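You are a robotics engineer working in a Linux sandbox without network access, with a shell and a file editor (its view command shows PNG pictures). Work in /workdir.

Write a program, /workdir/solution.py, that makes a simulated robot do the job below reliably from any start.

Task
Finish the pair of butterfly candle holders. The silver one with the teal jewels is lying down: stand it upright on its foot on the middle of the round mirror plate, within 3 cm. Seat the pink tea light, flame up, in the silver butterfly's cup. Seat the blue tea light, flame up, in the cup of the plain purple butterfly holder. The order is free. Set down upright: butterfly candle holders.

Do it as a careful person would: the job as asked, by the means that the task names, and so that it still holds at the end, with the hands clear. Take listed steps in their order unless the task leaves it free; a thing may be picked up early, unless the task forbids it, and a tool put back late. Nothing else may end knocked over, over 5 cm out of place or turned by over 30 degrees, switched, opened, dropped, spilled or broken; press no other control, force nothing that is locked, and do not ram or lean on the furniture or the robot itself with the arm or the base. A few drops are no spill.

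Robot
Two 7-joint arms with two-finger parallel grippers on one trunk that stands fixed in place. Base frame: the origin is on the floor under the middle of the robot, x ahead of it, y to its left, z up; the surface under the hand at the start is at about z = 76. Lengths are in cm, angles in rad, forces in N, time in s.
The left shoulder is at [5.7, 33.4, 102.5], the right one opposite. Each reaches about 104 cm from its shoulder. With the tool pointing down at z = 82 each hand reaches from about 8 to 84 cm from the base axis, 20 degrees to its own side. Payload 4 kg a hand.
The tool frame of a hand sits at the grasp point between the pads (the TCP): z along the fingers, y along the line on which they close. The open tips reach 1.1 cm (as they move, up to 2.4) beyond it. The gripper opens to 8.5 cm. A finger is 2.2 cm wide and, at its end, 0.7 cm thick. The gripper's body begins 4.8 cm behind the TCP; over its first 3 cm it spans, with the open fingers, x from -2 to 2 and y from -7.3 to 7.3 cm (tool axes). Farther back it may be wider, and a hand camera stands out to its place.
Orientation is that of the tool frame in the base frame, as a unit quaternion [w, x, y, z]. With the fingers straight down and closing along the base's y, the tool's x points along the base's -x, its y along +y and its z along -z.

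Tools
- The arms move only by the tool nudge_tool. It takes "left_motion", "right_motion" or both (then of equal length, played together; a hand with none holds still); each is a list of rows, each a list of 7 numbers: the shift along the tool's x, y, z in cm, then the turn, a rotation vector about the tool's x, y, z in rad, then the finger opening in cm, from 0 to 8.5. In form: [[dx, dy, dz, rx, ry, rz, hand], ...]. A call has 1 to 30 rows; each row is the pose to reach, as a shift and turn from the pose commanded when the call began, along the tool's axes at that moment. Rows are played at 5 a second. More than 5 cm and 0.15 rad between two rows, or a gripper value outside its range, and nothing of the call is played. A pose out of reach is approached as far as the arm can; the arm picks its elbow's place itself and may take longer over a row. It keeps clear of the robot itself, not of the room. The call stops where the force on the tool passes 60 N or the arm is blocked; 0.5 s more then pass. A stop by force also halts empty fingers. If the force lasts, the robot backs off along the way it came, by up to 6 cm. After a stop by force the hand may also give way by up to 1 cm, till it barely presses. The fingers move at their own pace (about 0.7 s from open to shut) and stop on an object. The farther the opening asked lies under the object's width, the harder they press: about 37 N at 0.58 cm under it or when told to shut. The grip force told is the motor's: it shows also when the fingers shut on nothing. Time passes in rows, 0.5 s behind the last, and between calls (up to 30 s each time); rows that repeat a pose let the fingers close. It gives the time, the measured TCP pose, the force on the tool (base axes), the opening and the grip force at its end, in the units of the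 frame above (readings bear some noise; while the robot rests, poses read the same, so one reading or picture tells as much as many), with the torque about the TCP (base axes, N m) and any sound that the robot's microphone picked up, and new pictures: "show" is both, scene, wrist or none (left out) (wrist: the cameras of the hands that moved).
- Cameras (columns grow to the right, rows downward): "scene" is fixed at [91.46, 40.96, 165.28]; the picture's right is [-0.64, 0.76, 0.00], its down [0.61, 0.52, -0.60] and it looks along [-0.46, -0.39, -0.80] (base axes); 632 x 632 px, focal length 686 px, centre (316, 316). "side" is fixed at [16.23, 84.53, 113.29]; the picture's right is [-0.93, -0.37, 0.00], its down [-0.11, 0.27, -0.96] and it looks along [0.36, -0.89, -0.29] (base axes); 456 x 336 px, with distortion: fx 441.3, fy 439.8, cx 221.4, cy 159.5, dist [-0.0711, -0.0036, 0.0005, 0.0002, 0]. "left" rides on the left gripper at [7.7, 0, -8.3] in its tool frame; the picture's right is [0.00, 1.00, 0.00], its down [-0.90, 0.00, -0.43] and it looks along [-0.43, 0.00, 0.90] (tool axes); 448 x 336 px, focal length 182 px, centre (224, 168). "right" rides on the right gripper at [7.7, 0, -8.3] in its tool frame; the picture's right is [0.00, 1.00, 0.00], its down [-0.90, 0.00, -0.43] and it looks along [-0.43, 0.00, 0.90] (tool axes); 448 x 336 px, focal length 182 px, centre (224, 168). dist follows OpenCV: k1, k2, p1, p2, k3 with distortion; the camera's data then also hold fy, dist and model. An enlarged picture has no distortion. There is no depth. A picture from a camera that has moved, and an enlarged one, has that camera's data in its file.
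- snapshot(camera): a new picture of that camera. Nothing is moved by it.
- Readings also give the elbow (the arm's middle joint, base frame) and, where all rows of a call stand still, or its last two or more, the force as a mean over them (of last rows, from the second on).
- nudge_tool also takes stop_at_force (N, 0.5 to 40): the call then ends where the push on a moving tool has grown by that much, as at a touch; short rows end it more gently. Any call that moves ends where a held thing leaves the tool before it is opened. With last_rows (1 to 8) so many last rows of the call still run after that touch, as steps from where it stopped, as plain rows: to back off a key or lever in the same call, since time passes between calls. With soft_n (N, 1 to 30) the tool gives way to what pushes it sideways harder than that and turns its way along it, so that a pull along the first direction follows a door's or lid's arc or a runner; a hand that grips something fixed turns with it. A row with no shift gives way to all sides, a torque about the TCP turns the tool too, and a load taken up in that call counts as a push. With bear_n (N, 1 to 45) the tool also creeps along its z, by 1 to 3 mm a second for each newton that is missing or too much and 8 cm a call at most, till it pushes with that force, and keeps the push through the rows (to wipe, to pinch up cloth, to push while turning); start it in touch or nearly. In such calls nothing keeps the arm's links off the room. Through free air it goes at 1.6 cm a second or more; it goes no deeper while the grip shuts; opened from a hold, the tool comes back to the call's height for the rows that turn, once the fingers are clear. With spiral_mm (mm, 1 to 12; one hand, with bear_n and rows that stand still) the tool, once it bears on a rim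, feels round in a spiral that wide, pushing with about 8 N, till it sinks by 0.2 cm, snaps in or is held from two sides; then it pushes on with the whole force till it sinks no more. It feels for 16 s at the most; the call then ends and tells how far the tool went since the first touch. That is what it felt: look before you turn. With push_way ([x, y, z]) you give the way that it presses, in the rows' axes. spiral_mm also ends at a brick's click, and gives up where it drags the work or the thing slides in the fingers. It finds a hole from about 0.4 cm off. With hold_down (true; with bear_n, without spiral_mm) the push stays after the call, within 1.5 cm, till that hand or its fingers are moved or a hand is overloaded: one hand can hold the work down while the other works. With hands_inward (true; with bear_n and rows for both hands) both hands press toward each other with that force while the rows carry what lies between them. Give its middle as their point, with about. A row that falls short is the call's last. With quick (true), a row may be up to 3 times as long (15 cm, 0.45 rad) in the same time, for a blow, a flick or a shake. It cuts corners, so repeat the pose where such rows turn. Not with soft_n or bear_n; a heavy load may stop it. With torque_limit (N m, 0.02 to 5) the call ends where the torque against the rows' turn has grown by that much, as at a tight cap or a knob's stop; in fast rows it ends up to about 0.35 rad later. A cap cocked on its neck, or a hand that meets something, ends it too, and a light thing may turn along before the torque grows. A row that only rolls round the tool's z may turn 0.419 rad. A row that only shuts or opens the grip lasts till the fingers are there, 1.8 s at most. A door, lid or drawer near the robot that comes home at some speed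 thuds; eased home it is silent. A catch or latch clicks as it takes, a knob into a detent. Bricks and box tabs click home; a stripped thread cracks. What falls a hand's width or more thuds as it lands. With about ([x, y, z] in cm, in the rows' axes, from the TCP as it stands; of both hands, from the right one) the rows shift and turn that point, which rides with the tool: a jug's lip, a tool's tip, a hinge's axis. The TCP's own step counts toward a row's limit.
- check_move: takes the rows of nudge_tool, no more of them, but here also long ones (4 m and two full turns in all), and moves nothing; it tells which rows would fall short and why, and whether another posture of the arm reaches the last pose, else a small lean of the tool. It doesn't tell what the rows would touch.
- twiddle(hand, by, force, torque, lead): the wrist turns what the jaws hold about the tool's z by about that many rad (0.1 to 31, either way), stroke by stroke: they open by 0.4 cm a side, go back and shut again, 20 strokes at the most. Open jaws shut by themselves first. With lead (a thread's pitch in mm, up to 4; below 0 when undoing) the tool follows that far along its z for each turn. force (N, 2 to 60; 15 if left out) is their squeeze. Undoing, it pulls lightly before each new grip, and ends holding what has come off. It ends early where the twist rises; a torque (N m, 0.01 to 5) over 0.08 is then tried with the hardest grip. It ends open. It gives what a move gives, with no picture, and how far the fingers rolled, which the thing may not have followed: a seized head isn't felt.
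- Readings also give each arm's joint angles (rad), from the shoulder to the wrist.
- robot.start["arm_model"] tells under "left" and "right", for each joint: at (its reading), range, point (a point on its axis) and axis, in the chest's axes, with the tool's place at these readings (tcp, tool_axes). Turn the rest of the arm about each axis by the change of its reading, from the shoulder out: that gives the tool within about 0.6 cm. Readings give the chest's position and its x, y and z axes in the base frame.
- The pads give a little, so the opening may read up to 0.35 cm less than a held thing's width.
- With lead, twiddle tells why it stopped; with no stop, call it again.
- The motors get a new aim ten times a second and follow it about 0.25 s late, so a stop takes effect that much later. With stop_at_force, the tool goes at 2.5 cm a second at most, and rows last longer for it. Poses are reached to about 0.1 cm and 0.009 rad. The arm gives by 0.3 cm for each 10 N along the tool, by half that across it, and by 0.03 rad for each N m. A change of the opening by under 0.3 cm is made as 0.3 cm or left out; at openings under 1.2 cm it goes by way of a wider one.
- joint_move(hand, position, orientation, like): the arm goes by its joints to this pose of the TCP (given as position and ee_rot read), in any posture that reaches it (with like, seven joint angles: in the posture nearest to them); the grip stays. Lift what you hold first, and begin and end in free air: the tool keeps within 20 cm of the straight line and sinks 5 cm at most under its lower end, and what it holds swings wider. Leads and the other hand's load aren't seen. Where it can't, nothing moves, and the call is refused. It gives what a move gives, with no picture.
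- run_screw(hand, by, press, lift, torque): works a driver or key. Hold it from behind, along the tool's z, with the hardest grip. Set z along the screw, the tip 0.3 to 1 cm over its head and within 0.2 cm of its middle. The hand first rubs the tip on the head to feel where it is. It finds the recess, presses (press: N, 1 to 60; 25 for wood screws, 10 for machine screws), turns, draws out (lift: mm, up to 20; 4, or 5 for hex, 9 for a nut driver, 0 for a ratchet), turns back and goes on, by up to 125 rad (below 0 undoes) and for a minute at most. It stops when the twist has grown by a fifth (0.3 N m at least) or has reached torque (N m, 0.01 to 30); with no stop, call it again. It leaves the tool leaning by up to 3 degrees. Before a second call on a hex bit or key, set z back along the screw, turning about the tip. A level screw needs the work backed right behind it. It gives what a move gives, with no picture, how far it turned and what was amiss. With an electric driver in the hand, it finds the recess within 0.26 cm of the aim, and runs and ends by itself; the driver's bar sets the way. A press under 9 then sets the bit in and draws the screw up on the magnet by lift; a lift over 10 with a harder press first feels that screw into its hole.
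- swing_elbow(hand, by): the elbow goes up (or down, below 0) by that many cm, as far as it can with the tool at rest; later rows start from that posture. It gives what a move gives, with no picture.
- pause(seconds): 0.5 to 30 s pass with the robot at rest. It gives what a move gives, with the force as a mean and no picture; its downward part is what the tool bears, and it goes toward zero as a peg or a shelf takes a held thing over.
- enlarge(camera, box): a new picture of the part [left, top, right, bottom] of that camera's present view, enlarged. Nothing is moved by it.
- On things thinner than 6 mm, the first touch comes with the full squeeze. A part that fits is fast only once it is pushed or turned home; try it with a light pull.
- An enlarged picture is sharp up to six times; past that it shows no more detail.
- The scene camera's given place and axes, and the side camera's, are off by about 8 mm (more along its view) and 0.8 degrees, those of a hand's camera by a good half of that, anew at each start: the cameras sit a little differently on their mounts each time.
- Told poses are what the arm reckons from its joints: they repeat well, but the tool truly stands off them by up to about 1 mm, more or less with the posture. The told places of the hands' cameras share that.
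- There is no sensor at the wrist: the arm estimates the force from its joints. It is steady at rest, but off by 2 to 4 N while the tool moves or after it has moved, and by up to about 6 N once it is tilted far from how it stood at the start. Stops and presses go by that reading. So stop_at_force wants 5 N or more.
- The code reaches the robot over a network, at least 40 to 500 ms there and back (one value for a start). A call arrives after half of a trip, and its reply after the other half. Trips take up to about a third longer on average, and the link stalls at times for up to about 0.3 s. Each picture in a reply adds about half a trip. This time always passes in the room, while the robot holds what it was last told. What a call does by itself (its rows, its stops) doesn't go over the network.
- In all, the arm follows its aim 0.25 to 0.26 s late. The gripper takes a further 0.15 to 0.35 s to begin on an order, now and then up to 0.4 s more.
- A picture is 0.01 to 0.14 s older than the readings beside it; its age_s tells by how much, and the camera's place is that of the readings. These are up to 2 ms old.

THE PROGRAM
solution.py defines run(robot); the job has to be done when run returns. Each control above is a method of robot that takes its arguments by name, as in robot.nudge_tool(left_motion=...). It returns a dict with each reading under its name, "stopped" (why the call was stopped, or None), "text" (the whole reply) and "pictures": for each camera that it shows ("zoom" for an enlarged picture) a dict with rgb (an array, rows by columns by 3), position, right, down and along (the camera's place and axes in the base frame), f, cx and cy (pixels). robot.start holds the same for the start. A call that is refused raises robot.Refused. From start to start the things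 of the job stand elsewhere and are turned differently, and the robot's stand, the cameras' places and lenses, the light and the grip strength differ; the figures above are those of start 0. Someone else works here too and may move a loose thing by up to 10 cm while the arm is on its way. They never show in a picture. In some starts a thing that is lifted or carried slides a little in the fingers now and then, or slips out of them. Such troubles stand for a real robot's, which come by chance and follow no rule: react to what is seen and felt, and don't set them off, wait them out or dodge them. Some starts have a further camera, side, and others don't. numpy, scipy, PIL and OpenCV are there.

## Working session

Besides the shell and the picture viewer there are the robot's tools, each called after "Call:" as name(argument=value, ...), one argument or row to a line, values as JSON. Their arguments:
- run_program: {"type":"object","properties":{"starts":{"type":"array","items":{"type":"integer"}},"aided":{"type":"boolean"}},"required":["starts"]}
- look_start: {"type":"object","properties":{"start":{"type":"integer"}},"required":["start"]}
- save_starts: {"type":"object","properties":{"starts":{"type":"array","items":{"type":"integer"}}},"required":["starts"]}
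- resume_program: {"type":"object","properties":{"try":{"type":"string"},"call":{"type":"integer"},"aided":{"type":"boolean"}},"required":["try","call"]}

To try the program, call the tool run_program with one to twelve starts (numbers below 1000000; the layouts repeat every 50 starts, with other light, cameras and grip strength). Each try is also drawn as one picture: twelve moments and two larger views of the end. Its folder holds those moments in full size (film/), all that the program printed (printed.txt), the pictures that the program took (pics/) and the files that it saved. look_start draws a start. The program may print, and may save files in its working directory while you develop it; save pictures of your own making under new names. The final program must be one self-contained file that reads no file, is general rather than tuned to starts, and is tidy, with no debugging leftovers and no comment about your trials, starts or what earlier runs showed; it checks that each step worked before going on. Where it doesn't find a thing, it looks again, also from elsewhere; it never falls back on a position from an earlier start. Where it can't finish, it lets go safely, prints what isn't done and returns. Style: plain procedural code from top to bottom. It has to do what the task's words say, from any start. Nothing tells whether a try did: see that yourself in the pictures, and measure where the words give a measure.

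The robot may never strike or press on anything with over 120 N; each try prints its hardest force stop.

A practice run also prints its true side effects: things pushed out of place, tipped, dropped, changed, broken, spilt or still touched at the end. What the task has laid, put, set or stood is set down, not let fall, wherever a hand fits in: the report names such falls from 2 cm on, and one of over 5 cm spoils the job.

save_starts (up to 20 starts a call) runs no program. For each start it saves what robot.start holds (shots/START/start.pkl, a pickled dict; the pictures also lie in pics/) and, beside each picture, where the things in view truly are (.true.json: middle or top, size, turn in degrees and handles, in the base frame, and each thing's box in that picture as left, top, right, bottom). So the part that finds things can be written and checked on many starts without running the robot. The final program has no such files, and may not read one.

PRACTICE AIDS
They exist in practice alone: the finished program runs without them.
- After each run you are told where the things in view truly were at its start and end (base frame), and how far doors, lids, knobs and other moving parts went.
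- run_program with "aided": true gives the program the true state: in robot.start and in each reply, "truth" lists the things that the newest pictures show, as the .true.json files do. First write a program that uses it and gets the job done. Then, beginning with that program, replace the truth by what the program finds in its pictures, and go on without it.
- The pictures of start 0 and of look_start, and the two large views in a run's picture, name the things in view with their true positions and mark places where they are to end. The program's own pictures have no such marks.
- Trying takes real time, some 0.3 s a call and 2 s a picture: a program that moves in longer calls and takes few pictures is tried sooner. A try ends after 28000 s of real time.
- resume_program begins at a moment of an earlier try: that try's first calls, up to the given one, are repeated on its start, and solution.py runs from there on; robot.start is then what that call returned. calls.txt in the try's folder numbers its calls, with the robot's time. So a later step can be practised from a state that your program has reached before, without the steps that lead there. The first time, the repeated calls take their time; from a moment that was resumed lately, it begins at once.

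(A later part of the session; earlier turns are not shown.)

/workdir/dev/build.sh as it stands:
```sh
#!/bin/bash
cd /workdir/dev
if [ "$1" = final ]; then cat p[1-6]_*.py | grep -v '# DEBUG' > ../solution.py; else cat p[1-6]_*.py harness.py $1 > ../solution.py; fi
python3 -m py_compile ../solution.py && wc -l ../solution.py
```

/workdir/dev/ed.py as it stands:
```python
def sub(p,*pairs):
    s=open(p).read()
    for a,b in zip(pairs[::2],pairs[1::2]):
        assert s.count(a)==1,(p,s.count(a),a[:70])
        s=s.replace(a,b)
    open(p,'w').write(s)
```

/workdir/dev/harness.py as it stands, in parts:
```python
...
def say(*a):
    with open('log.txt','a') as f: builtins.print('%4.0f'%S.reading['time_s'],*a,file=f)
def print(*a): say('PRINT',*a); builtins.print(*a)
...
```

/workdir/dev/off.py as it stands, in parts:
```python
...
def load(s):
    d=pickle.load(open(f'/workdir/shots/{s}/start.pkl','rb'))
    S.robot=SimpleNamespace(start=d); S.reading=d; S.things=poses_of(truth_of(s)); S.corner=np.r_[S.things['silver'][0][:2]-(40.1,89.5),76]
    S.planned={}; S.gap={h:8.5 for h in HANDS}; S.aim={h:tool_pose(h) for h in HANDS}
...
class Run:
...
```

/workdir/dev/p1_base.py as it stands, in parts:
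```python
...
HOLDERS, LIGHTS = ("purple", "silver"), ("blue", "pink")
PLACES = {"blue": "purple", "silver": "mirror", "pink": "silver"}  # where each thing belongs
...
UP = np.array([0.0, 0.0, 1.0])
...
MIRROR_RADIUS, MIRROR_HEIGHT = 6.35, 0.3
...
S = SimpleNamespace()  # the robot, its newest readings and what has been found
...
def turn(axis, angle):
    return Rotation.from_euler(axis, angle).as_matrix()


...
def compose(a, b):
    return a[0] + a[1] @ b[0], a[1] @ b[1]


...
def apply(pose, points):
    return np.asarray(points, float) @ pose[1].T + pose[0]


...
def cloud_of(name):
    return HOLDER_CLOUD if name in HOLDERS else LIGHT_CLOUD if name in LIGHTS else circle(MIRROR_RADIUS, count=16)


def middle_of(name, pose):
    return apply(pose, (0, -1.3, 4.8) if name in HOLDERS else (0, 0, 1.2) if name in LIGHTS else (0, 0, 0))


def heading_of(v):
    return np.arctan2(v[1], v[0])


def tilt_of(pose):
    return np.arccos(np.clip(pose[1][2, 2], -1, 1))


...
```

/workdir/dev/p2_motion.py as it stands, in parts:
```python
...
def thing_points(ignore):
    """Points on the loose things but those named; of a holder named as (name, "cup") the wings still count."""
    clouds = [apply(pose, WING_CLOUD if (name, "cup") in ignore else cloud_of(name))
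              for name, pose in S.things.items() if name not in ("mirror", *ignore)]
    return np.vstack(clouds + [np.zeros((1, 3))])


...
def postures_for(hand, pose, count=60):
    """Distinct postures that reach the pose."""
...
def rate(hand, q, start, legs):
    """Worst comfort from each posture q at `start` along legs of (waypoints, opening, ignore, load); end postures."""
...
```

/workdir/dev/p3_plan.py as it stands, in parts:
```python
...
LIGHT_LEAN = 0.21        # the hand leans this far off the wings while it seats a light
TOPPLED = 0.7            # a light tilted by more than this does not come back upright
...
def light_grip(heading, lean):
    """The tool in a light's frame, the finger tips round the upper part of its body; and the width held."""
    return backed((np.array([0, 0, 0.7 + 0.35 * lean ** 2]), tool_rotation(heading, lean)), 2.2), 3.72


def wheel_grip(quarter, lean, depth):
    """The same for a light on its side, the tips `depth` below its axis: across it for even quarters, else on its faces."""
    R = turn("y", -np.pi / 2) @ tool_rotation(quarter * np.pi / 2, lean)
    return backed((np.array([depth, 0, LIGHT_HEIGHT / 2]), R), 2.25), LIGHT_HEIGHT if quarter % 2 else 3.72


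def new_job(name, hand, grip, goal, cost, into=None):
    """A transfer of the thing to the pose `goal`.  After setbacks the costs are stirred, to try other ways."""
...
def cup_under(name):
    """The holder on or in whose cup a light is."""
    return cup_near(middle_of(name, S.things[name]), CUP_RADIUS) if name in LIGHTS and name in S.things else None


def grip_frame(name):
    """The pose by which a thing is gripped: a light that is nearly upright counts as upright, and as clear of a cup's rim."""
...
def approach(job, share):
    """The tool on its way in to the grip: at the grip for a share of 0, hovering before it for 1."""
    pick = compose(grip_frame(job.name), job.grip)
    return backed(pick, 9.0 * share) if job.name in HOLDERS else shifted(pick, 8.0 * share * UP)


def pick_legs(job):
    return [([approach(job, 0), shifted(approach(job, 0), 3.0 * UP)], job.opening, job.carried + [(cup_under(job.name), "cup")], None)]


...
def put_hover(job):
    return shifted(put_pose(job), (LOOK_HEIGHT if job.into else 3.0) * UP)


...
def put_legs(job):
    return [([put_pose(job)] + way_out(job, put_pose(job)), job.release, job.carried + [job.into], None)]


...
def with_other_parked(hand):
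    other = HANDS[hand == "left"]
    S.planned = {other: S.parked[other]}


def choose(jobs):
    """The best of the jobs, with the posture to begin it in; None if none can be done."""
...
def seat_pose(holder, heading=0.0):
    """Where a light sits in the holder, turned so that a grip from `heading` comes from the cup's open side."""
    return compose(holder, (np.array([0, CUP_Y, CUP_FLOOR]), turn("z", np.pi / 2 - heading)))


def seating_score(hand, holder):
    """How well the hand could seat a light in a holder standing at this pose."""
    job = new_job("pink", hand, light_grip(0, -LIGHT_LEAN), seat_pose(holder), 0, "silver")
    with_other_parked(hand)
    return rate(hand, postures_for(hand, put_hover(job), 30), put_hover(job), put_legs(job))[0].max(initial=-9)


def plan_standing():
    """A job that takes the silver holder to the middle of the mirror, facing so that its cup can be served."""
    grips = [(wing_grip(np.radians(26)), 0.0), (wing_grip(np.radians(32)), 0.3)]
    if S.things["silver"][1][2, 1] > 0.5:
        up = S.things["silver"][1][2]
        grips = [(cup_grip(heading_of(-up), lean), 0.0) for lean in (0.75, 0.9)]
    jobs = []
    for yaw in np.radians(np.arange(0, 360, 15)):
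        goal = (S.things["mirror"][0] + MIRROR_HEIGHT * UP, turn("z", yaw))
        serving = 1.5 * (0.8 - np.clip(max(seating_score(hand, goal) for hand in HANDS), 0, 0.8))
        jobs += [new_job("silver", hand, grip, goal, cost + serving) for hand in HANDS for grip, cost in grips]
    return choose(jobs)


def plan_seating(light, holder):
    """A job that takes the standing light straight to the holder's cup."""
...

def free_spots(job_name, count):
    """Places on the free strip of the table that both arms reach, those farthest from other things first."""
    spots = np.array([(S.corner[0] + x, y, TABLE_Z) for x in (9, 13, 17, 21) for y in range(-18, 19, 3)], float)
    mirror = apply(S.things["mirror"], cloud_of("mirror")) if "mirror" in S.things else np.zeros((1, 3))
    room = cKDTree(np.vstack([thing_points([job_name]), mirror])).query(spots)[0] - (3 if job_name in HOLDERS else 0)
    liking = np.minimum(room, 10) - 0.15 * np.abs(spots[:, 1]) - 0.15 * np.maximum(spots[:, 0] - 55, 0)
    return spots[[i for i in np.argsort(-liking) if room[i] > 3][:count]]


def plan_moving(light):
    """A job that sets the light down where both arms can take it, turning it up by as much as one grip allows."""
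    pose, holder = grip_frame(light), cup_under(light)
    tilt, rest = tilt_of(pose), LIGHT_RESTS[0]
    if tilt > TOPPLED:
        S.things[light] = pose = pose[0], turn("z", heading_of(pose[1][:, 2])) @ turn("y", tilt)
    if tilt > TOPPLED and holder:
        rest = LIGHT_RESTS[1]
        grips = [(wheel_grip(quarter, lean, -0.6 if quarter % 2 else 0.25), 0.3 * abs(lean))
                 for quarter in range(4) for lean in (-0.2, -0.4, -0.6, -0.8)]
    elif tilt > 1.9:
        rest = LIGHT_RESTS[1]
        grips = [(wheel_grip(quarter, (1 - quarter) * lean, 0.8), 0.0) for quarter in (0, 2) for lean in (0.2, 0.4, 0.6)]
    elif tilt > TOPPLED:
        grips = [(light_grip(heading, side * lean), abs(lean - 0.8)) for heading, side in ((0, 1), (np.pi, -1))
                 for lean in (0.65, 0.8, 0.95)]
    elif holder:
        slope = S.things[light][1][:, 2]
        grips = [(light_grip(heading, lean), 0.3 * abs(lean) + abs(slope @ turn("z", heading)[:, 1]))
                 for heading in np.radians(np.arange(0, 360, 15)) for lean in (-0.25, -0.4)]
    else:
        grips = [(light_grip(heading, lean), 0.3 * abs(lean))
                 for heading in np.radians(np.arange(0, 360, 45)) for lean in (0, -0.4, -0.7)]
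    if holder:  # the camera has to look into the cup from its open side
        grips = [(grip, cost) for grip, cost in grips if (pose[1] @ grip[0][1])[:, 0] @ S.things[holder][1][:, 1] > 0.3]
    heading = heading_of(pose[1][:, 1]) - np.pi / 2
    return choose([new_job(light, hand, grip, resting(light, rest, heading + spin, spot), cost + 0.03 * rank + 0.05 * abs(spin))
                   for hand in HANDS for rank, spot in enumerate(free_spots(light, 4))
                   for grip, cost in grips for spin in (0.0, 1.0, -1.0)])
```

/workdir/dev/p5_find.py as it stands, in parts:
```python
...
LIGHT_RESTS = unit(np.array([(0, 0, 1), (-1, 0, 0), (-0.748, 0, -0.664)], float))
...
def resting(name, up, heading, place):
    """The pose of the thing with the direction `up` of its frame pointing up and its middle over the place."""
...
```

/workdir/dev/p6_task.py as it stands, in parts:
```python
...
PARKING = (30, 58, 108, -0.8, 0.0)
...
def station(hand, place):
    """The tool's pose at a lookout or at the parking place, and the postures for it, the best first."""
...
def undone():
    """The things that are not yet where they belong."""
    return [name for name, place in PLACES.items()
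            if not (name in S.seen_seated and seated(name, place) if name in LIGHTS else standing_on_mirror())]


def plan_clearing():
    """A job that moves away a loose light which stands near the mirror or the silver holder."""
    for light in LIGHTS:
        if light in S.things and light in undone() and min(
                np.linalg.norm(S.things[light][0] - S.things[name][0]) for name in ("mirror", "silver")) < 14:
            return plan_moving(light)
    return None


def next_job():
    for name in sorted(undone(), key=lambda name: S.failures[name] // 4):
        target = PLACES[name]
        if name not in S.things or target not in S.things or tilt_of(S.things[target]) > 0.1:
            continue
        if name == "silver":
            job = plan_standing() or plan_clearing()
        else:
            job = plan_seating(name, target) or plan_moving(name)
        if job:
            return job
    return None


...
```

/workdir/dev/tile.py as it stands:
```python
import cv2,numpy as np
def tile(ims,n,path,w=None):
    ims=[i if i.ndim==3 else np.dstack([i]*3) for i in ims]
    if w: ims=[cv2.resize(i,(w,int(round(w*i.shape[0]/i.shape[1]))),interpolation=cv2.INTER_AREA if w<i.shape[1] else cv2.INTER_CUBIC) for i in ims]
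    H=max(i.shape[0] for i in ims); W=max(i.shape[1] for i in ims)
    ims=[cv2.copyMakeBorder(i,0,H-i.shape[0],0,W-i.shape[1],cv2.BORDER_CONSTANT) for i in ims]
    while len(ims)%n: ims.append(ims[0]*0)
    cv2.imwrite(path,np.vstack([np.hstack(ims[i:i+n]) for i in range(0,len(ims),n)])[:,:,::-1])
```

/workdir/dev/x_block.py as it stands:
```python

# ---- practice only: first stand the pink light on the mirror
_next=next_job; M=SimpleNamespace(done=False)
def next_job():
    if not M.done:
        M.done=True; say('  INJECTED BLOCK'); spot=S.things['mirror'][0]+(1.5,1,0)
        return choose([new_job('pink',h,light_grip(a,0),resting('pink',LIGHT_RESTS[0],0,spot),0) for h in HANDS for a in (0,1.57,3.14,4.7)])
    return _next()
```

```bash
cd /workdir/dev; cat > /tmp/ed1.py <<'E'
from ed import sub
sub('p3_plan.py',
'''def seating_score(hand, holder):
    """How well the hand could seat a light in a holder standing at this pose."""
    job = new_job("pink", hand, light_grip(0, -LIGHT_LEAN), seat_pose(holder), 0, "silver")
    with_other_parked(hand)
    return rate(hand, postures_for(hand, put_hover(job), 30), put_hover(job), put_legs(job))[0].max(initial=-9)
''',
'''def later_cost(jobs, with_pick):
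    """What it costs that even the easiest of these follow-up jobs is awkward to end, and if asked, to begin."""
    best = 0.0
    for job in jobs:
        with_other_parked(job.hand)
        ends = [(put_hover(job), put_legs(job))] + [(approach(job, 1), pick_legs(job))] * with_pick
        best = max(best, min(rate(job.hand, postures_for(job.hand, start, 30), start, legs)[0].max(initial=-9)
                             for start, legs in ends))
    return 1.5 * max(0.8 - best, 0)


def seating_cost(holder):
    """The cost of seating the pink light with the silver holder standing at this pose."""
    return later_cost([new_job("pink", hand, light_grip(0, -LIGHT_LEAN), seat_pose(holder), 0, "silver") for hand in HANDS], False)


def raising_cost(light, pose):
    """The cost of turning the light upright once it lies on its side at this pose."""
    present, S.things[light] = S.things[light], pose
    upright = resting(light, UP, heading_of(pose[1][:, 2]), middle_of(light, pose))
    cost = later_cost([new_job(light, hand, light_grip(heading, lean), upright, 0)
                       for hand in HANDS for heading, lean in ((0, 0.8), (np.pi, -0.8))], True)
    S.things[light] = present
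    return cost
''',
'''        serving = 1.5 * (0.8 - np.clip(max(seating_score(hand, goal) for hand in HANDS), 0, 0.8))
        jobs += [new_job("silver", hand, grip, goal, cost + serving) for hand in HANDS for grip, cost in grips]
''',
'''        later = seating_cost(goal)
        jobs += [new_job("silver", hand, grip, goal, cost + later) for hand in HANDS for grip, cost in grips]
''',
'''def free_spots(job_name, count):''','''def free_spots(name, count):''',
'''    mirror = apply(S.things["mirror"], cloud_of("mirror")) if "mirror" in S.things else np.zeros((1, 3))
    room = cKDTree(np.vstack([thing_points([job_name]), mirror])).query(spots)[0] - (3 if job_name in HOLDERS else 0)
''',
'''    room = cKDTree(thing_points([name])).query(spots)[0]
    if "mirror" in S.things:
        room = np.minimum(room, np.linalg.norm(spots - S.things["mirror"][0], axis=1) - MIRROR_RADIUS)
    room -= 3 * (name in HOLDERS)
''')
s=open('p3_plan.py').read()
i=s.index('def plan_moving(light):')
s=s[:i]+'''def plan_laying(light, grips, on_side):
    """A job that takes the light by one of the (grip, cost) to a free spot, upright or on its side."""
    heading = heading_of(S.things[light][1][:, 1]) - np.pi / 2
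    jobs = []
    for rank, spot in enumerate(free_spots(light, 4)):
        for spin in (0.0, 1.0, -1.0, 2.0, -2.0):
            goal = resting(light, LIGHT_RESTS[1] if on_side else UP, heading + spin, spot)
            later = 0.03 * rank + 0.05 * abs(spin) + (raising_cost(light, goal) if on_side else 0)
            jobs += [new_job(light, hand, grip, goal, cost + later) for hand in HANDS for grip, cost in grips]
    return choose(jobs)


def plan_moving(light):
    """A job that sets the light down where both arms can take it, turning it up by as much as one grip allows."""
    pose, holder = grip_frame(light), cup_under(light)
    tilt, slope = tilt_of(pose), S.things[light][1][:, 2]
    if tilt > TOPPLED:
        S.things[light] = pose = pose[0], turn("z", heading_of(slope)) @ turn("y", tilt)
    if holder and tilt > TOPPLED:
        grips = [(wheel_grip(quarter, lean, -0.6 if quarter % 2 else 0.25), 0.3 * abs(lean))
                 for quarter in range(4) for lean in (-0.2, -0.4, -0.6, -0.8)]
    elif holder:
        grips = [(light_grip(heading, lean), 0.3 * abs(lean) + abs(slope @ turn("z", heading)[:, 1]))
                 for heading in np.radians(np.arange(0, 360, 15)) for lean in (-0.25, -0.4)]
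    elif tilt > 1.9:
        grips = [(wheel_grip(quarter, (1 - quarter) * lean, 0.8), 0.0) for quarter in (0, 2) for lean in (0.2, 0.4, 0.6)]
    elif tilt > TOPPLED:  # turn it upright, or else lay it where that can be done
        job = plan_laying(light, [(light_grip(heading, side * lean), abs(lean - 0.8))
                                  for heading, side in ((0, 1), (np.pi, -1)) for lean in (0.65, 0.8, 0.95)], False)
        if job:
            return job
        grips = [(wheel_grip(quarter, lean, 0.8), 0.3 * abs(lean)) for quarter in (0, 2) for lean in (0, -0.35, 0.35, -0.7)]
    else:
        grips = [(light_grip(heading, lean), 0.3 * abs(lean))
                 for heading in np.radians(np.arange(0, 360, 45)) for lean in (0, -0.4, -0.7)]
    if holder:  # the camera has to look into the cup from its open side
        grips = [(grip, cost) for grip, cost in grips if (pose[1] @ grip[0][1])[:, 0] @ S.things[holder][1][:, 1] > 0.3]
    return plan_laying(light, grips, tilt > TOPPLED)
'''
open('p3_plan.py','w').write(s)
sub('p6_task.py',
'''def plan_clearing():
    """A job that moves away a loose light which stands near the mirror or the silver holder."""
    for light in LIGHTS:
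        if light in S.things and light in undone() and min(
                np.linalg.norm(S.things[light][0] - S.things[name][0]) for name in ("mirror", "silver")) < 14:
            return plan_moving(light)
    return None
''',
'''def loose_lights(name, distance):
    """The lights in no cup that are within the distance of the thing."""
    return [light for light in LIGHTS if light in S.things and not cup_under(light)
            and np.linalg.norm(middle_of(light, S.things[light]) - S.things[name][0]) < distance]


def plan_silver():
    """A job that stands the silver holder on the mirror, or that first takes a light out of its way."""
    on_mirror = loose_lights("mirror", MIRROR_RADIUS + 1)
    job = None if on_mirror else plan_standing()
    for light in on_mirror or loose_lights("mirror", 14) + loose_lights("silver", 14):
        job = job or plan_moving(light)
    return job
''',
'''        if name == "silver":
            job = plan_standing() or plan_clearing()
        else:
            job = plan_seating(name, target) or plan_moving(name)
''',
'''        job = plan_silver() if name == "silver" else plan_seating(name, target) or plan_moving(name)
''')
E
cp /tmp/ed1.py ./ed1_.py; python3 ed1_.py; rm ed1_.py
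cat > e15.py <<'E'
exec(open('off.py').read())
load(42); r=Run('027_start42')
def setup(i):
    e=r.L[i]
    S.things=dict(e['things']); S.corner=e['corner']; S.held=None; S.rng=np.random.default_rng(0); S.failures=dict.fromkeys(PLACES,0); S.refused=[np.zeros(3)]
    S.reading=dict(S.reading); S.seen_seated={'blue'}
    for h in HANDS: S.reading[h+'_joint angles']=e['q'][h]
    S.parked = {hand: station(hand, PARKING)[1][0] for hand in HANDS}
def tell(j,t):
    print('none' if j is None else (j.hand,'score %.2f chain %.2f cost %.2f'%(j.score,j.chain,j.cost),j.goal[0],j.goal[1][:,2],approach(j,0)[1][:,2]),'%.1fs'%(time.time()-t))
setup(186); t=time.time(); j=plan_moving('pink'); tell(j,t)
S.things['pink']=j.goal; t=time.time(); j=plan_moving('pink'); tell(j,t)
E
python3 e15.py
```

```text
('left', 'score 1.00 chain 1.00 cost 0.16', array([53.78, 11.  , 77.82]), array([-0.56,  0.83,  0.  ]), array([ 0.,  0., -1.])) 12.1s
('right', 'score 0.83 chain 1.00 cost 0.06', array([53.11, 12.  , 76.  ]), array([0., 0., 1.]), array([ 0.39, -0.58, -0.72])) 6.2s
```

```bash
cd /workdir/dev; cat > e16.py <<'E'
exec(open('e15.py').read().split('setup(186)')[0])
rng=np.random.default_rng(int(sys.argv[1]))
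for k in range(14):
    setup(186)
    while True:
        spot=np.r_[rng.uniform(42,68),rng.uniform(-38,30),76]
        if cKDTree(thing_points(['pink'])[:,:2]).query(spot[:2])[0]>2.6: break
    S.things['pink']=resting('pink',LIGHT_RESTS[rng.integers(1,3)],rng.uniform(0,6.28),spot)
    print('--',spot,'tilt %.2f'%tilt_of(S.things['pink']),S.things['pink'][1][:,2],'room %.1f'%cKDTree(thing_points(['pink'])[:,:2]).query(spot[:2])[0])
    for n in range(4):
        t=time.time(); j=plan_seating('pink','silver') or plan_moving('pink'); tell(j,t)
        if j is None or j.into: break
        S.things['pink']=j.goal
E
(python3 e16.py 0 > o1.txt 2>&1 &) ; python3 e16.py 1 > o2.txt 2>&1; sleep 20; cat o1.txt o2.txt | sed 's/array//g' | cut -c1-150
```

```text
-- [ 58.56 -19.65  76.  ] tilt 1.57 [0.99 0.1  0.  ] room 8.5
('right', 'score 1.00 chain 1.00 cost 0.11', ([48.57, 10.93, 77.82]), ([0.45, 0.89, 0.  ]), ([ 0.,  0., -1.])) 9.5s
('left', 'score 1.00 chain 1.00 cost 0.05', ([57.11,  9.  , 76.  ]), ([0., 0., 1.]), ([-0.31, -0.62, -0.72])) 3.7s
('right', 'score 1.00 chain 0.86 cost 0.00', ([49.81, -6.09, 77.08]), ([-0.01, -0.03,  1.  ]), ([-0.  , -0.21, -0.98])) 8.5s
-- [63.15 24.07 76.  ] tilt 1.57 [-0.79 -0.62  0.  ] room 27.6
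('left', 'score 1.00 chain 1.00 cost 0.03', ([49.11, 12.  , 76.  ]), ([0., 0., 1.]), ([ 0.55,  0.43, -0.72])) 6.7s
('left', 'score 1.00 chain 0.93 cost 0.00', ([49.81, -6.09, 77.08]), ([-0.01, -0.03,  1.  ]), ([-0.21,  0.  , -0.98])) 9.2s
-- [60.97 -1.03 76.  ] tilt 2.30 [ 0.3  -0.69 -0.66] room 6.4
('right', 'score 0.85 chain 0.98 cost 0.13', ([48.31, 11.11, 77.82]), ([0.67, 0.74, 0.  ]), ([-0.2 ,  0.46, -0.86])) 6.4s
('left', 'score 1.00 chain 1.00 cost 0.03', ([49.11, 12.  , 76.  ]), ([0., 0., 1.]), ([-0.46, -0.52, -0.72])) 3.8s
('left', 'score 1.00 chain 0.93 cost 0.00', ([49.81, -6.09, 77.08]), ([-0.01, -0.03,  1.  ]), ([-0.21,  0.  , -0.98])) 9.0s
-- [42.07 20.3  76.  ] tilt 2.30 [ 0.73  0.16 -0.66] room 22.5
('left', 'score 1.00 chain 1.00 cost 0.05', ([56.27,  9.85, 77.82]), ([ 0.7 , -0.71,  0.  ]), ([-0.31, -0.07, -0.95])) 12.2s
('right', 'score 0.89 chain 0.90 cost 0.00', ([57.11,  9.  , 76.  ]), ([0., 0., 1.]), ([-0.49,  0.49, -0.72])) 3.6s
('right', 'score 1.00 chain 0.86 cost 0.00', ([49.81, -6.09, 77.08]), ([-0.01, -0.03,  1.  ]), ([-0.  , -0.21, -0.98])) 8.6s
-- [ 60.97 -26.06  76.  ] tilt 1.57 [-0.97 -0.26  0.  ] room 6.7
('right', 'score 1.00 chain 1.00 cost 0.08', ([50.  , 11.19, 77.82]), ([-0.74,  0.68,  0.  ]), ([ 0.,  0., -1.])) 8.3s
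('right', 'score 1.00 chain 1.00 cost 0.03', ([49.11, 12.  , 76.  ]), ([0., 0., 1.]), ([ 0.51, -0.47, -0.72])) 5.5s
('left', 'score 1.00 chain 0.93 cost 0.00', ([49.81, -6.09, 77.08]), ([-0.01, -0.03,  1.  ]), ([-0.21,  0.  , -0.98])) 9.0s
-- [ 42.74 -29.55  76.  ] tilt 2.30 [-0.36 -0.66 -0.66] room 3.7
('right', 'score 0.34 chain 0.45 cost 0.16', ([53.83, 11.04, 77.82]), ([-0.6,  0.8,  0. ]), ([ 0.24,  0.44, -0.86])) 5.1s
('right', 'score 1.00 chain 1.00 cost 0.06', ([53.11, 12.  , 76.  ]), ([0., 0., 1.]), ([ 0.42, -0.56, -0.72])) 7.2s
('left', 'score 1.00 chain 0.81 cost 0.00', ([49.81, -6.09, 77.08]), ([-0.01, -0.03,  1.  ]), ([-0.18, -0.1 , -0.98])) 9.6s
-- [58.83  3.85 76.  ] tilt 2.30 [ 0.75 -0.02 -0.66] room 7.3
('left', 'score 1.00 chain 1.00 cost 0.08', ([48.44, 11.  , 77.82]), ([0.56, 0.83, 0.  ]), ([-0.32,  0.01, -0.95])) 8.9s
('left', 'score 1.00 chain 1.00 cost 0.03', ([49.11, 12.  , 76.  ]), ([0., 0., 1.]), ([-0.39, -0.58, -0.72])) 4.1s
('left', 'score 1.00 chain 0.93 cost 0.00', ([49.81, -6.09, 77.08]), ([-0.01, -0.03,  1.  ]), ([-0.21,  0.  , -0.98])) 9.9s
-- [67.5   8.62 76.  ] tilt 1.57 [-0.59 -0.81  0.  ] room 16.8
('left', 'score 0.63 chain 0.63 cost 0.00', ([57.11,  9.  , 76.  ]), ([0., 0., 1.]), ([ 0.41,  0.56, -0.72])) 2.6s
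('right', 'score 1.00 chain 0.86 cost 0.00', ([49.81, -6.09, 77.08]), ([-0.01, -0.03,  1.  ]), ([-0.  , -0.21, -0.98])) 9.2s
-- [ 59.9  -11.55  76.  ] tilt 2.30 [-0.13 -0.74 -0.66] room 8.0
('right', 'score 1.00 chain 0.92 cost 0.11', ([52.24, 12.82, 77.82]), ([ 0.73, -0.68,  0.  ]), ([ 0.06,  0.31, -0.95])) 10.6s
('right', 'score 1.00 chain 1.00 cost 0.00', ([57.11,  9.  , 76.  ]), ([0., 0., 1.]), ([-0.51,  0.48, -0.72])) 5.3s
('right', 'score 1.00 chain 0.86 cost 0.00', ([49.81, -6.09, 77.08]), ([-0.01, -0.03,  1.  ]), ([-0.  , -0.21, -0.98])) 9.2s
-- [ 55.66 -16.9   76.  ] tilt 1.57 [-1.    0.09  0.  ] room 8.9
('left', 'score 0.49 chain 0.60 cost 0.23', ([49.11, 12.  , 76.  ]), ([0., 0., 1.]), ([ 0.58, -0.05, -0.81])) 5.3s
('left', 'score 1.00 chain 0.93 cost 0.00', ([49.81, -6.09, 77.08]), ([-0.01, -0.03,  1.  ]), ([-0.21,  0.  , -0.98])) 9.9s
-- [65.13 25.51 76.  ] tilt 2.30 [-0.67 -0.32 -0.66] room 29.6
('left', 'score 1.00 chain 1.00 cost 0.03', ([50.19, 12.52, 77.82]), ([-0.9 , -0.43,  0.  ]), ([ 0.29,  0.14, -0.95])) 11.1s
('left', 'score 1.00 chain 1.00 cost 0.03', ([49.11, 12.  , 76.  ]), ([0., 0., 1.]), ([ 0.63,  0.3 , -0.72])) 7.4s
('left', 'score 1.00 chain 0.93 cost 0.00', ([49.81, -6.09, 77.08]), ([-0.01, -0.03,  1.  ]), ([-0.21,  0.  , -0.98])) 9.7s
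-- [50.37  2.41 76.  ] tilt 1.57 [-0.52  0.85  0.  ] room 3.7
('right', 'score 0.91 chain 0.80 cost 0.06', ([53.11, 12.  , 76.  ]), ([0., 0., 1.]), ([ 0.36, -0.59, -0.72])) 8.0s
('left', 'score 1.00 chain 0.81 cost 0.00', ([49.81, -6.09, 77.08]), ([-0.01, -0.03,  1.  ]), ([-0.18, -0.1 , -0.98])) 9.6s
-- [52.18 22.54 76.  ] tilt 1.57 [-0.72 -0.7   0.  ] room 23.9
('left', 'score 1.00 chain 1.00 cost 0.00', ([57.11,  9.  , 76.  ]), ([0., 0., 1.]), ([ 0.5 ,  0.49, -0.72])) 7.3s
('right', 'score 1.00 chain 0.86 cost 0.00', ([49.81, -6.09, 77.08]), ([-0.01, -0.03,  1.  ]), ([-0.  , -0.21, -0.98])) 9.1s
-- [44.18 18.62 76.  ] tilt 1.57 [ 0.23 -0.97  0.  ] room 20.3
('left', 'score 1.00 chain 1.00 cost 0.00', ([57.11,  9.  , 76.  ]), ([0., 0., 1.]), ([-0.16,  0.68, -0.72])) 7.9s
('right', 'score 1.00 chain 0.86 cost 0.00', ([49.81, -6.09, 77.08]), ([-0.01, -0.03,  1.  ]), ([-0.  , -0.21, -0.98])) 9.7s
-- [55.31 26.63 76.  ] tilt 1.57 [ 0.95 -0.32  0.  ] room 28.3
('left', 'score 0.42 chain 0.75 cost 0.15', ([57.11,  9.  , 76.  ]), ([0., 0., 1.]), ([-0.55,  0.19, -0.81])) 1.4s
('right', 'score 1.00 chain 0.86 cost 0.00', ([49.81, -6.09, 77.08]), ([-0.01, -0.03,  1.  ]), ([-0.  , -0.21, -0.98])) 8.4s
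-- [ 63.52 -10.17  76.  ] tilt 1.57 [-0.95 -0.3   0.  ] room 10.7
('left', 'score 1.00 chain 0.95 cost 0.05', ([57.11,  9.  , 76.  ]), ([0., 0., 1.]), ([ 0.66,  0.21, -0.72])) 6.7s
('right', 'score 1.00 chain 0.86 cost 0.00', ([49.81, -6.09, 77.08]), ([-0.01, -0.03,  1.  ]), ([-0.  , -0.21, -0.98])) 8.6s
-- [42.72 13.24 76.  ] tilt 2.30 [-0.36  0.66 -0.66] room 15.6
('left', 'score 1.00 chain 1.00 cost 0.08', ([48.54, 10.95, 77.82]), ([0.48, 0.88, 0.  ]), ([ 0.15, -0.28, -0.95])) 13.0s
('left', 'score 0.92 chain 0.92 cost 0.03', ([49.11, 12.  , 76.  ]), ([0., 0., 1.]), ([-0.33, -0.61, -0.72])) 3.8s
('left', 'score 1.00 chain 0.93 cost 0.00', ([49.81, -6.09, 77.08]), ([-0.01, -0.03,  1.  ]), ([-0.21,  0.  , -0.98])) 9.1s
-- [ 62.5  -17.38  76.  ] tilt 2.30 [-0.72  0.22 -0.66] room 12.8
('left', 'score 1.00 chain 1.00 cost 0.08', ([50.02, 12.78, 77.82]), ([-0.76, -0.65,  0.  ]), ([ 0.48, -0.15, -0.86])) 10.7s
('left', 'score 0.88 chain 0.88 cost 0.00', ([57.11,  9.  , 76.  ]), ([0., 0., 1.]), ([ 0.53,  0.45, -0.72])) 6.4s
('right', 'score 1.00 chain 0.86 cost 0.00', ([49.81, -6.09, 77.08]), ([-0.01, -0.03,  1.  ]), ([-0.  , -0.21, -0.98])) 8.4s
-- [ 47.29 -20.16  76.  ] tilt 1.57 [-0.19  0.98  0.  ] room 3.7
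('left', 'score 0.78 chain 0.76 cost 0.18', ([48.24, 11.17, 77.82]), ([0.72, 0.69, 0.  ]), ([ 0.06, -0.34, -0.94])) 7.2s
('left', 'score 1.00 chain 1.00 cost 0.03', ([49.11, 12.  , 76.  ]), ([0., 0., 1.]), ([-0.5 , -0.48, -0.72])) 3.9s
('left', 'score 1.00 chain 0.93 cost 0.00', ([49.81, -6.09, 77.08]), ([-0.01, -0.03,  1.  ]), ([-0.21,  0.  , -0.98])) 9.1s
-- [54.61 28.69 76.  ] tilt 2.30 [ 0.73 -0.18 -0.66] room 30.3
('left', 'score 1.00 chain 1.00 cost 0.08', ([48.24, 11.18, 77.82]), ([0.73, 0.69, 0.  ]), ([-0.31,  0.08, -0.95])) 9.1s
('left', 'score 1.00 chain 1.00 cost 0.03', ([49.11, 12.  , 76.  ]), ([0., 0., 1.]), ([-0.51, -0.48, -0.72])) 4.0s
('left', 'score 1.00 chain 0.93 cost 0.00', ([49.81, -6.09, 77.08]), ([-0.01, -0.03,  1.  ]), ([-0.21,  0.  , -0.98])) 9.3s
-- [60.84 -1.2  76.  ] tilt 2.30 [ 0.4   0.63 -0.66] room 6.3
('left', 'score 1.00 chain 1.00 cost 0.03', ([48.47, 10.98, 77.82]), ([0.53, 0.85, 0.  ]), ([-0.17, -0.27, -0.95])) 9.8s
('left', 'score 1.00 chain 1.00 cost 0.03', ([49.11, 12.  , 76.  ]), ([0., 0., 1.]), ([-0.37, -0.59, -0.72])) 4.0s
('left', 'score 1.00 chain 0.93 cost 0.00', ([49.81, -6.09, 77.08]), ([-0.01, -0.03,  1.  ]), ([-0.21,  0.  , -0.98])) 9.6s
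-- [67.22 -2.91 76.  ] tilt 1.57 [0.75 0.67 0.  ] room 12.6
('left', 'score 1.00 chain 1.00 cost 0.03', ([48.22, 11.2 , 77.82]), ([0.75, 0.67, 0.  ]), ([ 0.,  0., -1.])) 11.6s
('left', 'score 1.00 chain 1.00 cost 0.03', ([49.11, 12.  , 76.  ]), ([0., 0., 1.]), ([-0.52, -0.46, -0.72])) 4.2s
('left', 'score 1.00 chain 0.93 cost 0.00', ([49.81, -6.09, 77.08]), ([-0.01, -0.03,  1.  ]), ([-0.21,  0.  , -0.98])) 9.6s
-- [58.21 14.81 76.  ] tilt 1.57 [ 0.87 -0.5   0.  ] room 17.4
('left', 'score 1.00 chain 1.00 cost 0.03', ([48.07, 12.6 , 77.82]), ([ 0.87, -0.5 ,  0.  ]), ([ 0.,  0., -1.])) 12.8s
('right', 'score 1.00 chain 1.00 cost 0.00', ([57.11,  9.  , 76.  ]), ([0., 0., 1.]), ([-0.6 ,  0.35, -0.72])) 5.2s
('right', 'score 1.00 chain 0.86 cost 0.00', ([49.81, -6.09, 77.08]), ([-0.01, -0.03,  1.  ]), ([-0.  , -0.21, -0.98])) 9.0s
-- [43.03 -2.06 76.  ] tilt 2.30 [-0.72  0.19 -0.66] room 3.0
('left', 'score 0.90 chain 0.82 cost 0.08', ([50.  , 12.81, 77.82]), ([-0.74, -0.68,  0.  ]), ([ 0.49, -0.13, -0.86])) 13.2s
('left', 'score 1.00 chain 1.00 cost 0.00', ([57.11,  9.  , 76.  ]), ([0., 0., 1.]), ([ 0.51,  0.47, -0.72])) 7.2s
('right', 'score 1.00 chain 0.86 cost 0.00', ([49.81, -6.09, 77.08]), ([-0.01, -0.03,  1.  ]), ([-0.  , -0.21, -0.98])) 9.2s
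-- [43.62  5.61 76.  ] tilt 2.30 [-0.62 -0.41 -0.66] room 8.2
('left', 'score 0.82 chain 1.00 cost 0.03', ([50.11, 12.66, 77.82]), ([-0.84, -0.55,  0.  ]), ([ 0.27,  0.18, -0.95])) 12.9s
('left', 'score 1.00 chain 1.00 cost 0.03', ([49.11, 12.  , 76.  ]), ([0., 0., 1.]), ([ 0.58,  0.38, -0.72])) 7.0s
('left', 'score 1.00 chain 0.93 cost 0.00', ([49.81, -6.09, 77.08]), ([-0.01, -0.03,  1.  ]), ([-0.21,  0.  , -0.98])) 10.0s
-- [48.76 19.11 76.  ] tilt 2.30 [-0.75 -0.04 -0.66] room 20.3
('left', 'score 1.00 chain 1.00 cost 0.11', ([53.82, 11.03, 77.82]), ([-0.59,  0.81,  0.  ]), ([ 0.32,  0.02, -0.95])) 13.8s
('right', 'score 1.00 chain 1.00 cost 0.06', ([53.11, 12.  , 76.  ]), ([0., 0., 1.]), ([ 0.41, -0.56, -0.72])) 7.9s
('left', 'score 1.00 chain 0.81 cost 0.00', ([49.81, -6.09, 77.08]), ([-0.01, -0.03,  1.  ]), ([-0.18, -0.1 , -0.98])) 9.3s
-- [55.28 13.21 76.  ] tilt 1.57 [ 0.42 -0.91  0.  ] room 15.3
('right', 'score 0.94 chain 0.93 cost 0.05', ([57.11,  9.  , 76.  ]), ([0., 0., 1.]), ([-0.29,  0.63, -0.72])) 4.4s
('right', 'score 1.00 chain 0.86 cost 0.00', ([49.81, -6.09, 77.08]), ([-0.01, -0.03,  1.  ]), ([-0.  , -0.21, -0.98])) 8.4s
-- [59.77 15.52 76.  ] tilt 1.57 [0.36 0.93 0.  ] room 18.4
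('left', 'score 1.00 chain 1.00 cost 0.05', ([57.11,  9.  , 76.  ]), ([0., 0., 1.]), ([-0.25, -0.65, -0.72])) 3.8s
('right', 'score 1.00 chain 0.86 cost 0.00', ([49.81, -6.09, 77.08]), ([-0.01, -0.03,  1.  ]), ([-0.  , -0.21, -0.98])) 8.9s
```

```bash
cd /workdir/dev; grep -n "def plan_laying\|def raising_cost\|def plan_silver" p*.py; ./build.sh x_block.py; cat lv.sh
```

```text
p3_plan.py:225:def raising_cost(light, pose):
p3_plan.py:269:def plan_laying(light, grips, on_side):
p6_task.py:297:def plan_silver():
1629 ../solution.py
#!/bin/bash
# brief log view
for f in /workdir/runs/$1/log.txt; do echo "== $f"; grep -E "${2:-JOB|PRINT|BAD|INJECT|NO ROUTE|SET ASIDE|BY JOINTS|False|weak|REFUSED|Error|File|END|let go|offset}" $f | grep -v 'find.*True.*stale' | cut -c1-${W:-135} | awk '!s[substr($0,5)]++'; done
```

Call:
run_program(
  starts=[42,40],
  aided=true,
)

```text
start 42: the program ran to its end; ended at 537 s after 240 calls; force stops 0; side effects: none; picture: runs/028_start42/film.png
truly, at the start (base frame, cm): jewelled butterfly candle holder middle [77.9, 0.3, 77.8], turned 154.0 degrees; mirror candle plate top [48.9, -5.3, 76.3], turned 26.0 degrees; pink battery tea light middle [57.2, 7.3, 77.8], turned -15.0 degrees; tea light cup top [80.1, 4.7, 79.0], turned 154.0 degrees; blue battery tea light middle [57.8, 25.8, 77.8], turned 128.0 degrees; plain holder cup top [51.2, -29.2, 76.4], turned -58.0 degrees; plain butterfly candle holder middle [50.5, -29.5, 81.4], turned -66.0 degrees; mirror candle plate middle [48.9, -5.3, 76.1], turned 26.0 degrees; hot glue stick middle [71.9, -39.0, 87.3], turned 10.0 degrees; hot glue stick middle [71.7, -22.3, 76.5], turned 123.0 degrees; hot glue stick middle [72.7, -21.6, 76.5], turned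 128.0 degrees; seven-stone rhinestone strip middle [69.0, 29.2, 76.1], turned -86.0 degrees
truly, at the end (base frame, cm): jewelled butterfly candle holder middle [49.2, -5.2, 81.7], turned -105.0 degrees; mirror candle plate top [48.9, -5.3, 76.3], turned 26.0 degrees; pink battery tea light middle [49.9, -5.4, 78.5], turned -50.0 degrees; tea light cup top [50.0, -5.4, 76.7], turned -105.0 degrees; blue battery tea light middle [51.3, -29.2, 78.2], turned -78.0 degrees; plain holder cup top [51.2, -29.2, 76.4], turned -58.0 degrees; lamp arm middle [87.9, -46.1, 117.2], turned to 0.0 degrees (shut -60.0, open 60.0); hot glue stick middle [71.9, -39.0, 87.3], turned 10.0 degrees; plain butterfly candle holder middle [50.5, -29.5, 81.4], turned -66.0 degrees
truly, parts that move: glue gun trigger slides from 0 (shut) to 8 (open) mm: -0 at the start, -0 to -0 on the way, -0 at the end; lamp arm turns from -60 (shut) to 60 (open) degrees: 0 at the start, 0 to 0 on the way, 0 at the end; tweezers leg turns from 0 (shut) to 4 (open) degrees: -0 at the start, -0 to -0 on the way, -0 at the end
Done: the silver holder stands on the mirror and both tea lights are seated.

start 40: the program ran to its end; ended at 531 s after 239 calls; force stops 0; side effects: none; picture: runs/028_start40/film.png
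truly, at the start (base frame, cm): jewelled butterfly candle holder middle [72.9, 5.3, 77.8], turned 154.0 degrees; mirror candle plate top [44.2, -5.5, 76.3], turned 151.0 degrees; pink battery tea light middle [41.5, 10.6, 77.8], turned -66.0 degrees; tea light cup top [75.1, 9.7, 79.0], turned 154.0 degrees; blue battery tea light middle [52.5, 21.8, 77.8], turned -25.0 degrees; plain holder cup top [47.4, -47.6, 76.4], turned -14.0 degrees; glue gun switch middle [68.9, -33.6, 89.3], slid to 0.0 (shut 0.0, open 0.7); hot glue stick middle [66.9, -34.0, 87.3], turned 10.0 degrees; glue gun trigger middle [70.8, -33.3, 83.8], slid to -0.0 (shut 0.0, open 0.8); cordless glue gun middle [72.6, -33.0, 82.5], turned 10.0 degrees; hot glue stick middle [66.7, -17.3, 76.5], turned 123.0 degrees; mirror candle plate middle [44.2, -5.5, 76.1], turned 151.0 degrees; hot glue stick middle [67.7, -16.6, 76.5], turned 128.0 degrees; silicone glue mat middle [71.7, -29.4, 76.1], turned -88.0 degrees; plain butterfly candle holder middle [47.1, -48.3, 81.4], turned -22.0 degrees; lamp arm middle [82.9, -41.1, 117.2], turned to 0.0 degrees (shut -60.0, open 60.0)
truly, at the end (base frame, cm): jewelled butterfly candle holder middle [44.1, -5.5, 81.7], turned 0.0 degrees; mirror candle plate top [44.2, -5.5, 76.3], turned 151.0 degrees; pink battery tea light middle [44.1, -4.7, 78.5], turned 25.0 degrees; tea light cup top [44.1, -4.7, 76.7], turned 0.0 degrees; blue battery tea light middle [47.4, -47.6, 78.2], turned -138.0 degrees; plain holder cup top [47.4, -47.6, 76.4], turned -14.0 degrees; lamp arm middle [82.9, -41.1, 117.2], turned to 0.0 degrees (shut -60.0, open 60.0); glue gun switch middle [68.9, -33.6, 89.3], slid to 0.0 (shut 0.0, open 0.7); hot glue stick middle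 [66.9, -34.0, 87.3], turned 10.0 degrees; glue gun trigger middle [70.8, -33.3, 83.8], slid to -0.0 (shut 0.0, open 0.8); cordless glue gun middle [72.6, -33.0, 82.5], turned 10.0 degrees
truly, parts that move: glue gun switch slides from 0 (shut) to 7 (open) mm: 0 at the start, 0 to 0 on the way, 0 at the end; glue gun trigger slides from 0 (shut) to 8 (open) mm: -0 at the start, -0 to -0 on the way, -0 at the end; lamp arm turns from -60 (shut) to 60 (open) degrees: 0 at the start, 0 to 0 on the way, 0 at the end; tweezers leg turns from 0 (shut) to 4 (open) degrees: -0 at the start, -0 to -0 on the way, -0 at the end
Done: the silver holder stands on the mirror and both tea lights are seated.
```

```bash
cd /workdir/dev; W=150 ./lv.sh '028*' 'JOB|PRINT|INJECT'; cat > x_side.py <<'E'

# ---- practice only: first lay the pink light on its side, then decline the first raising
_next=next_job; _lay=plan_laying; M=SimpleNamespace(done=False,declined=False)
def plan_laying(light,grips,on_side):
    if not on_side and not M.declined:
        M.declined=True; say('  INJECTED DECLINE'); return None
    return _lay(light,grips,on_side)
def next_job():
    if not M.done:
        M.done=True; say('  INJECTED SIDE'); jobs=[]
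        for spot in free_spots('pink',2):
            for a in np.arange(0,6.28,0.8):
                for h in HANDS:
                    for spin in (0,0.8,-0.8):
                        goal=resting('pink',LIGHT_RESTS[1],a+spin,spot)
                        g=light_grip(0,0.8); S.things['pink']=(S.things['pink'][0],np.eye(3))
                        grip=(compose((np.zeros(3),turn('z',a)),g[0]),g[1])
                        jobs.append(new_job('pink',h,grip,(goal[0],goal[1]@turn('z',-a)),0))
        return choose(jobs)
    return _next()
E
./build.sh x_side.py
```

```text
== /workdir/runs/028_start40/log.txt
   9   INJECTED BLOCK
   9 JOB pink left into None score 1.00 chain 1.00 cost 0.00 goal [45.65 -4.55 76.3 ] 90 cpu 12
 110 JOB blue right into purple score 1.00 chain 0.89 cost 0.00 goal [ 47.63 -47.55  76.4 ] -22 cpu 19
 215 JOB pink left into None score 1.00 chain 1.00 cost 0.00 goal [52.36  9.   76.  ] 90 cpu 60
 328 JOB silver right into None score 0.81 chain 0.81 cost 0.00 goal [44.15 -5.55 76.26] 90 cpu 67
 432 JOB pink left into silver score 1.00 chain 0.90 cost 0.00 goal [44.14 -4.87 76.69] -180 cpu 75
 526 PRINT Done: the silver holder stands on the mirror and both tea lights are seated.
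== /workdir/runs/028_start42/log.txt
  10   INJECTED BLOCK
  10 JOB pink left into None score 1.00 chain 1.00 cost 0.00 goal [50.81 -4.26 76.3 ] 90 cpu 16
 117 JOB blue right into purple score 0.95 chain 0.97 cost 0.00 goal [ 51.51 -29.09  76.39] -127 cpu 22
 223 JOB pink left into None score 1.00 chain 1.00 cost 0.00 goal [57.14  9.   76.  ] 90 cpu 60
 341 JOB silver right into None score 0.80 chain 0.80 cost 0.00 goal [49.31 -5.26 76.24] -15 cpu 66
 440 JOB pink left into silver score 1.00 chain 0.86 cost 0.00 goal [50.02 -5.56 76.83] 45 cpu 75
 532 PRINT Done: the silver holder stands on the mirror and both tea lights are seated.
1641 ../solution.py
```

Call:
run_program(
  starts=[3,17],
  aided=true,
)

```text
start 3: the program ran to its end; ended at 564 s after 276 calls; force stops 0; side effects: none; picture: runs/029_start3/film.png
truly, at the start (base frame, cm): jewelled butterfly candle holder middle [77.9, 10.3, 77.8], turned 154.0 degrees; mirror candle plate top [53.3, 12.6, 76.3], turned 159.0 degrees; pink battery tea light middle [44.4, 36.2, 77.8], turned -86.0 degrees; tea light cup top [80.1, 14.7, 79.0], turned 154.0 degrees; blue battery tea light middle [47.6, 42.2, 77.8], turned -94.0 degrees; plain holder cup top [52.4, -35.4, 76.4], turned 151.0 degrees; seven-stone rhinestone strip middle [69.0, 39.1, 76.1], turned -86.0 degrees; seven-stone rhinestone strip middle [71.0, 39.3, 76.1], turned -86.0 degrees; tweezers leg middle [72.0, 28.3, 76.4], turned to -0.0 degrees (shut 0.0, open 4.0); tweezers middle [72.7, 27.9, 76.5], turned 7.0 degrees; seven-stone rhinestone strip middle [73.0, 39.4, 76.1], turned -86.0 degrees; wax gem picker middle [74.0, 31.5, 76.3], turned -4.0 degrees; spare rhinestone sheet middle [74.0, 39.5, 76.0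], turned -86.0 degrees; mirror candle plate middle [53.3, 12.6, 76.1], turned 159.0 degrees; seven-stone rhinestone strip middle [75.0, 39.6, 76.1], turned -86.0 degrees; seven-stone rhinestone strip middle [77.0, 39.7, 76.1], turned -86.0 degrees
truly, at the end (base frame, cm): jewelled butterfly candle holder middle [53.0, 12.7, 81.7], turned -120.0 degrees; mirror candle plate top [53.3, 12.6, 76.3], turned 159.0 degrees; pink battery tea light middle [53.7, 12.2, 78.5], turned -152.0 degrees; tea light cup top [53.7, 12.3, 76.7], turned -120.0 degrees; blue battery tea light middle [52.4, -35.5, 78.2], turned 141.0 degrees; plain holder cup top [52.4, -35.4, 76.4], turned 151.0 degrees; lamp arm middle [87.9, -36.1, 117.2], turned to 0.0 degrees (shut -60.0, open 60.0); glue gun switch middle [73.9, -28.6, 89.3], slid to 0.0 (shut 0.0, open 0.7); hot glue stick middle [71.9, -29.0, 87.3], turned 10.0 degrees; plain butterfly candle holder middle [52.9, -34.7, 81.4], turned 143.0 degrees
truly, parts that move: tweezers leg turns from 0 (shut) to 4 (open) degrees: -0 at the start, -0 to -0 on the way, -0 at the end; glue gun switch slides from 0 (shut) to 7 (open) mm: 0 at the start, 0 to 0 on the way, 0 at the end; lamp arm turns from -60 (shut) to 60 (open) degrees: 0 at the start, 0 to 0 on the way, 0 at the end; glue gun trigger slides from 0 (shut) to 8 (open) mm: -0 at the start, -0 to -0 on the way, -0 at the end
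Done: the silver holder stands on the mirror and both tea lights are seated.

start 17: the program ran to its end; ended at 564 s after 273 calls; force stops 0; side effects: none; picture: runs/029_start17/film.png
truly, at the start (base frame, cm): jewelled butterfly candle holder middle [77.9, 0.3, 77.8], turned 154.0 degrees; mirror candle plate top [55.7, -6.8, 76.3], turned 109.0 degrees; pink battery tea light middle [57.0, 6.9, 77.8], turned 170.0 degrees; tea light cup top [80.1, 4.7, 79.0], turned 154.0 degrees; blue battery tea light middle [47.4, 39.9, 77.8], turned -162.0 degrees; plain holder cup top [46.3, -31.6, 76.4], turned -62.0 degrees; mirror candle plate middle [55.7, -6.8, 76.1], turned 109.0 degrees; plain butterfly candle holder middle [45.6, -31.9, 81.4], turned -70.0 degrees; hot glue stick middle [71.7, -22.3, 76.5], turned 123.0 degrees; hot glue stick middle [72.7, -21.6, 76.5], turned 128.0 degrees; hot glue stick middle [71.9, -39.0, 87.3], turned 10.0 degrees; glue gun switch middle [73.9, -38.6, 89.3], slid to 0.0 (shut 0.0, open 0.7); glue gun trigger middle [75.8, -38.3, 83.8], slid to -0.0 (shut 0.0, open 0.8); cordless glue gun middle [77.6, -38.0, 82.5], turned 10.0 degrees; silicone glue mat middle [76.7, -34.4, 76.1], turned -88.0 degrees; clear cabochon middle [78.1, 7.8, 76.2], turned -90.0 degrees
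truly, at the end (base frame, cm): jewelled butterfly candle holder middle [55.8, -6.6, 81.7], turned -1.0 degrees; mirror candle plate top [55.7, -6.8, 76.3], turned 109.0 degrees; pink battery tea light middle [55.9, -5.8, 78.5], turned -56.0 degrees; tea light cup top [55.8, -5.8, 76.7], turned -1.0 degrees; blue battery tea light middle [46.4, -31.6, 78.2], turned -38.0 degrees; plain holder cup top [46.4, -31.6, 76.4], turned -62.0 degrees; lamp arm middle [87.9, -46.1, 117.2], turned to 0.0 degrees (shut -60.0, open 60.0); glue gun switch middle [73.9, -38.6, 89.3], slid to 0.0 (shut 0.0, open 0.7); hot glue stick middle [71.9, -39.0, 87.3], turned 10.0 degrees; plain butterfly candle holder middle [45.6, -31.9, 81.4], turned -70.0 degrees
truly, parts that move: glue gun switch slides from 0 (shut) to 7 (open) mm: 0 at the start, 0 to 0 on the way, 0 at the end; glue gun trigger slides from 0 (shut) to 8 (open) mm: -0 at the start, -0 to -0 on the way, -0 at the end; lamp arm turns from -60 (shut) to 60 (open) degrees: 0 at the start, 0 to 0 on the way, 0 at the end; tweezers leg turns from 0 (shut) to 4 (open) degrees: -0 at the start, -0 to -0 on the way, -0 at the end
Setback: the blue tea light is not where it was
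Done: the silver holder stands on the mirror and both tea lights are seated.
```

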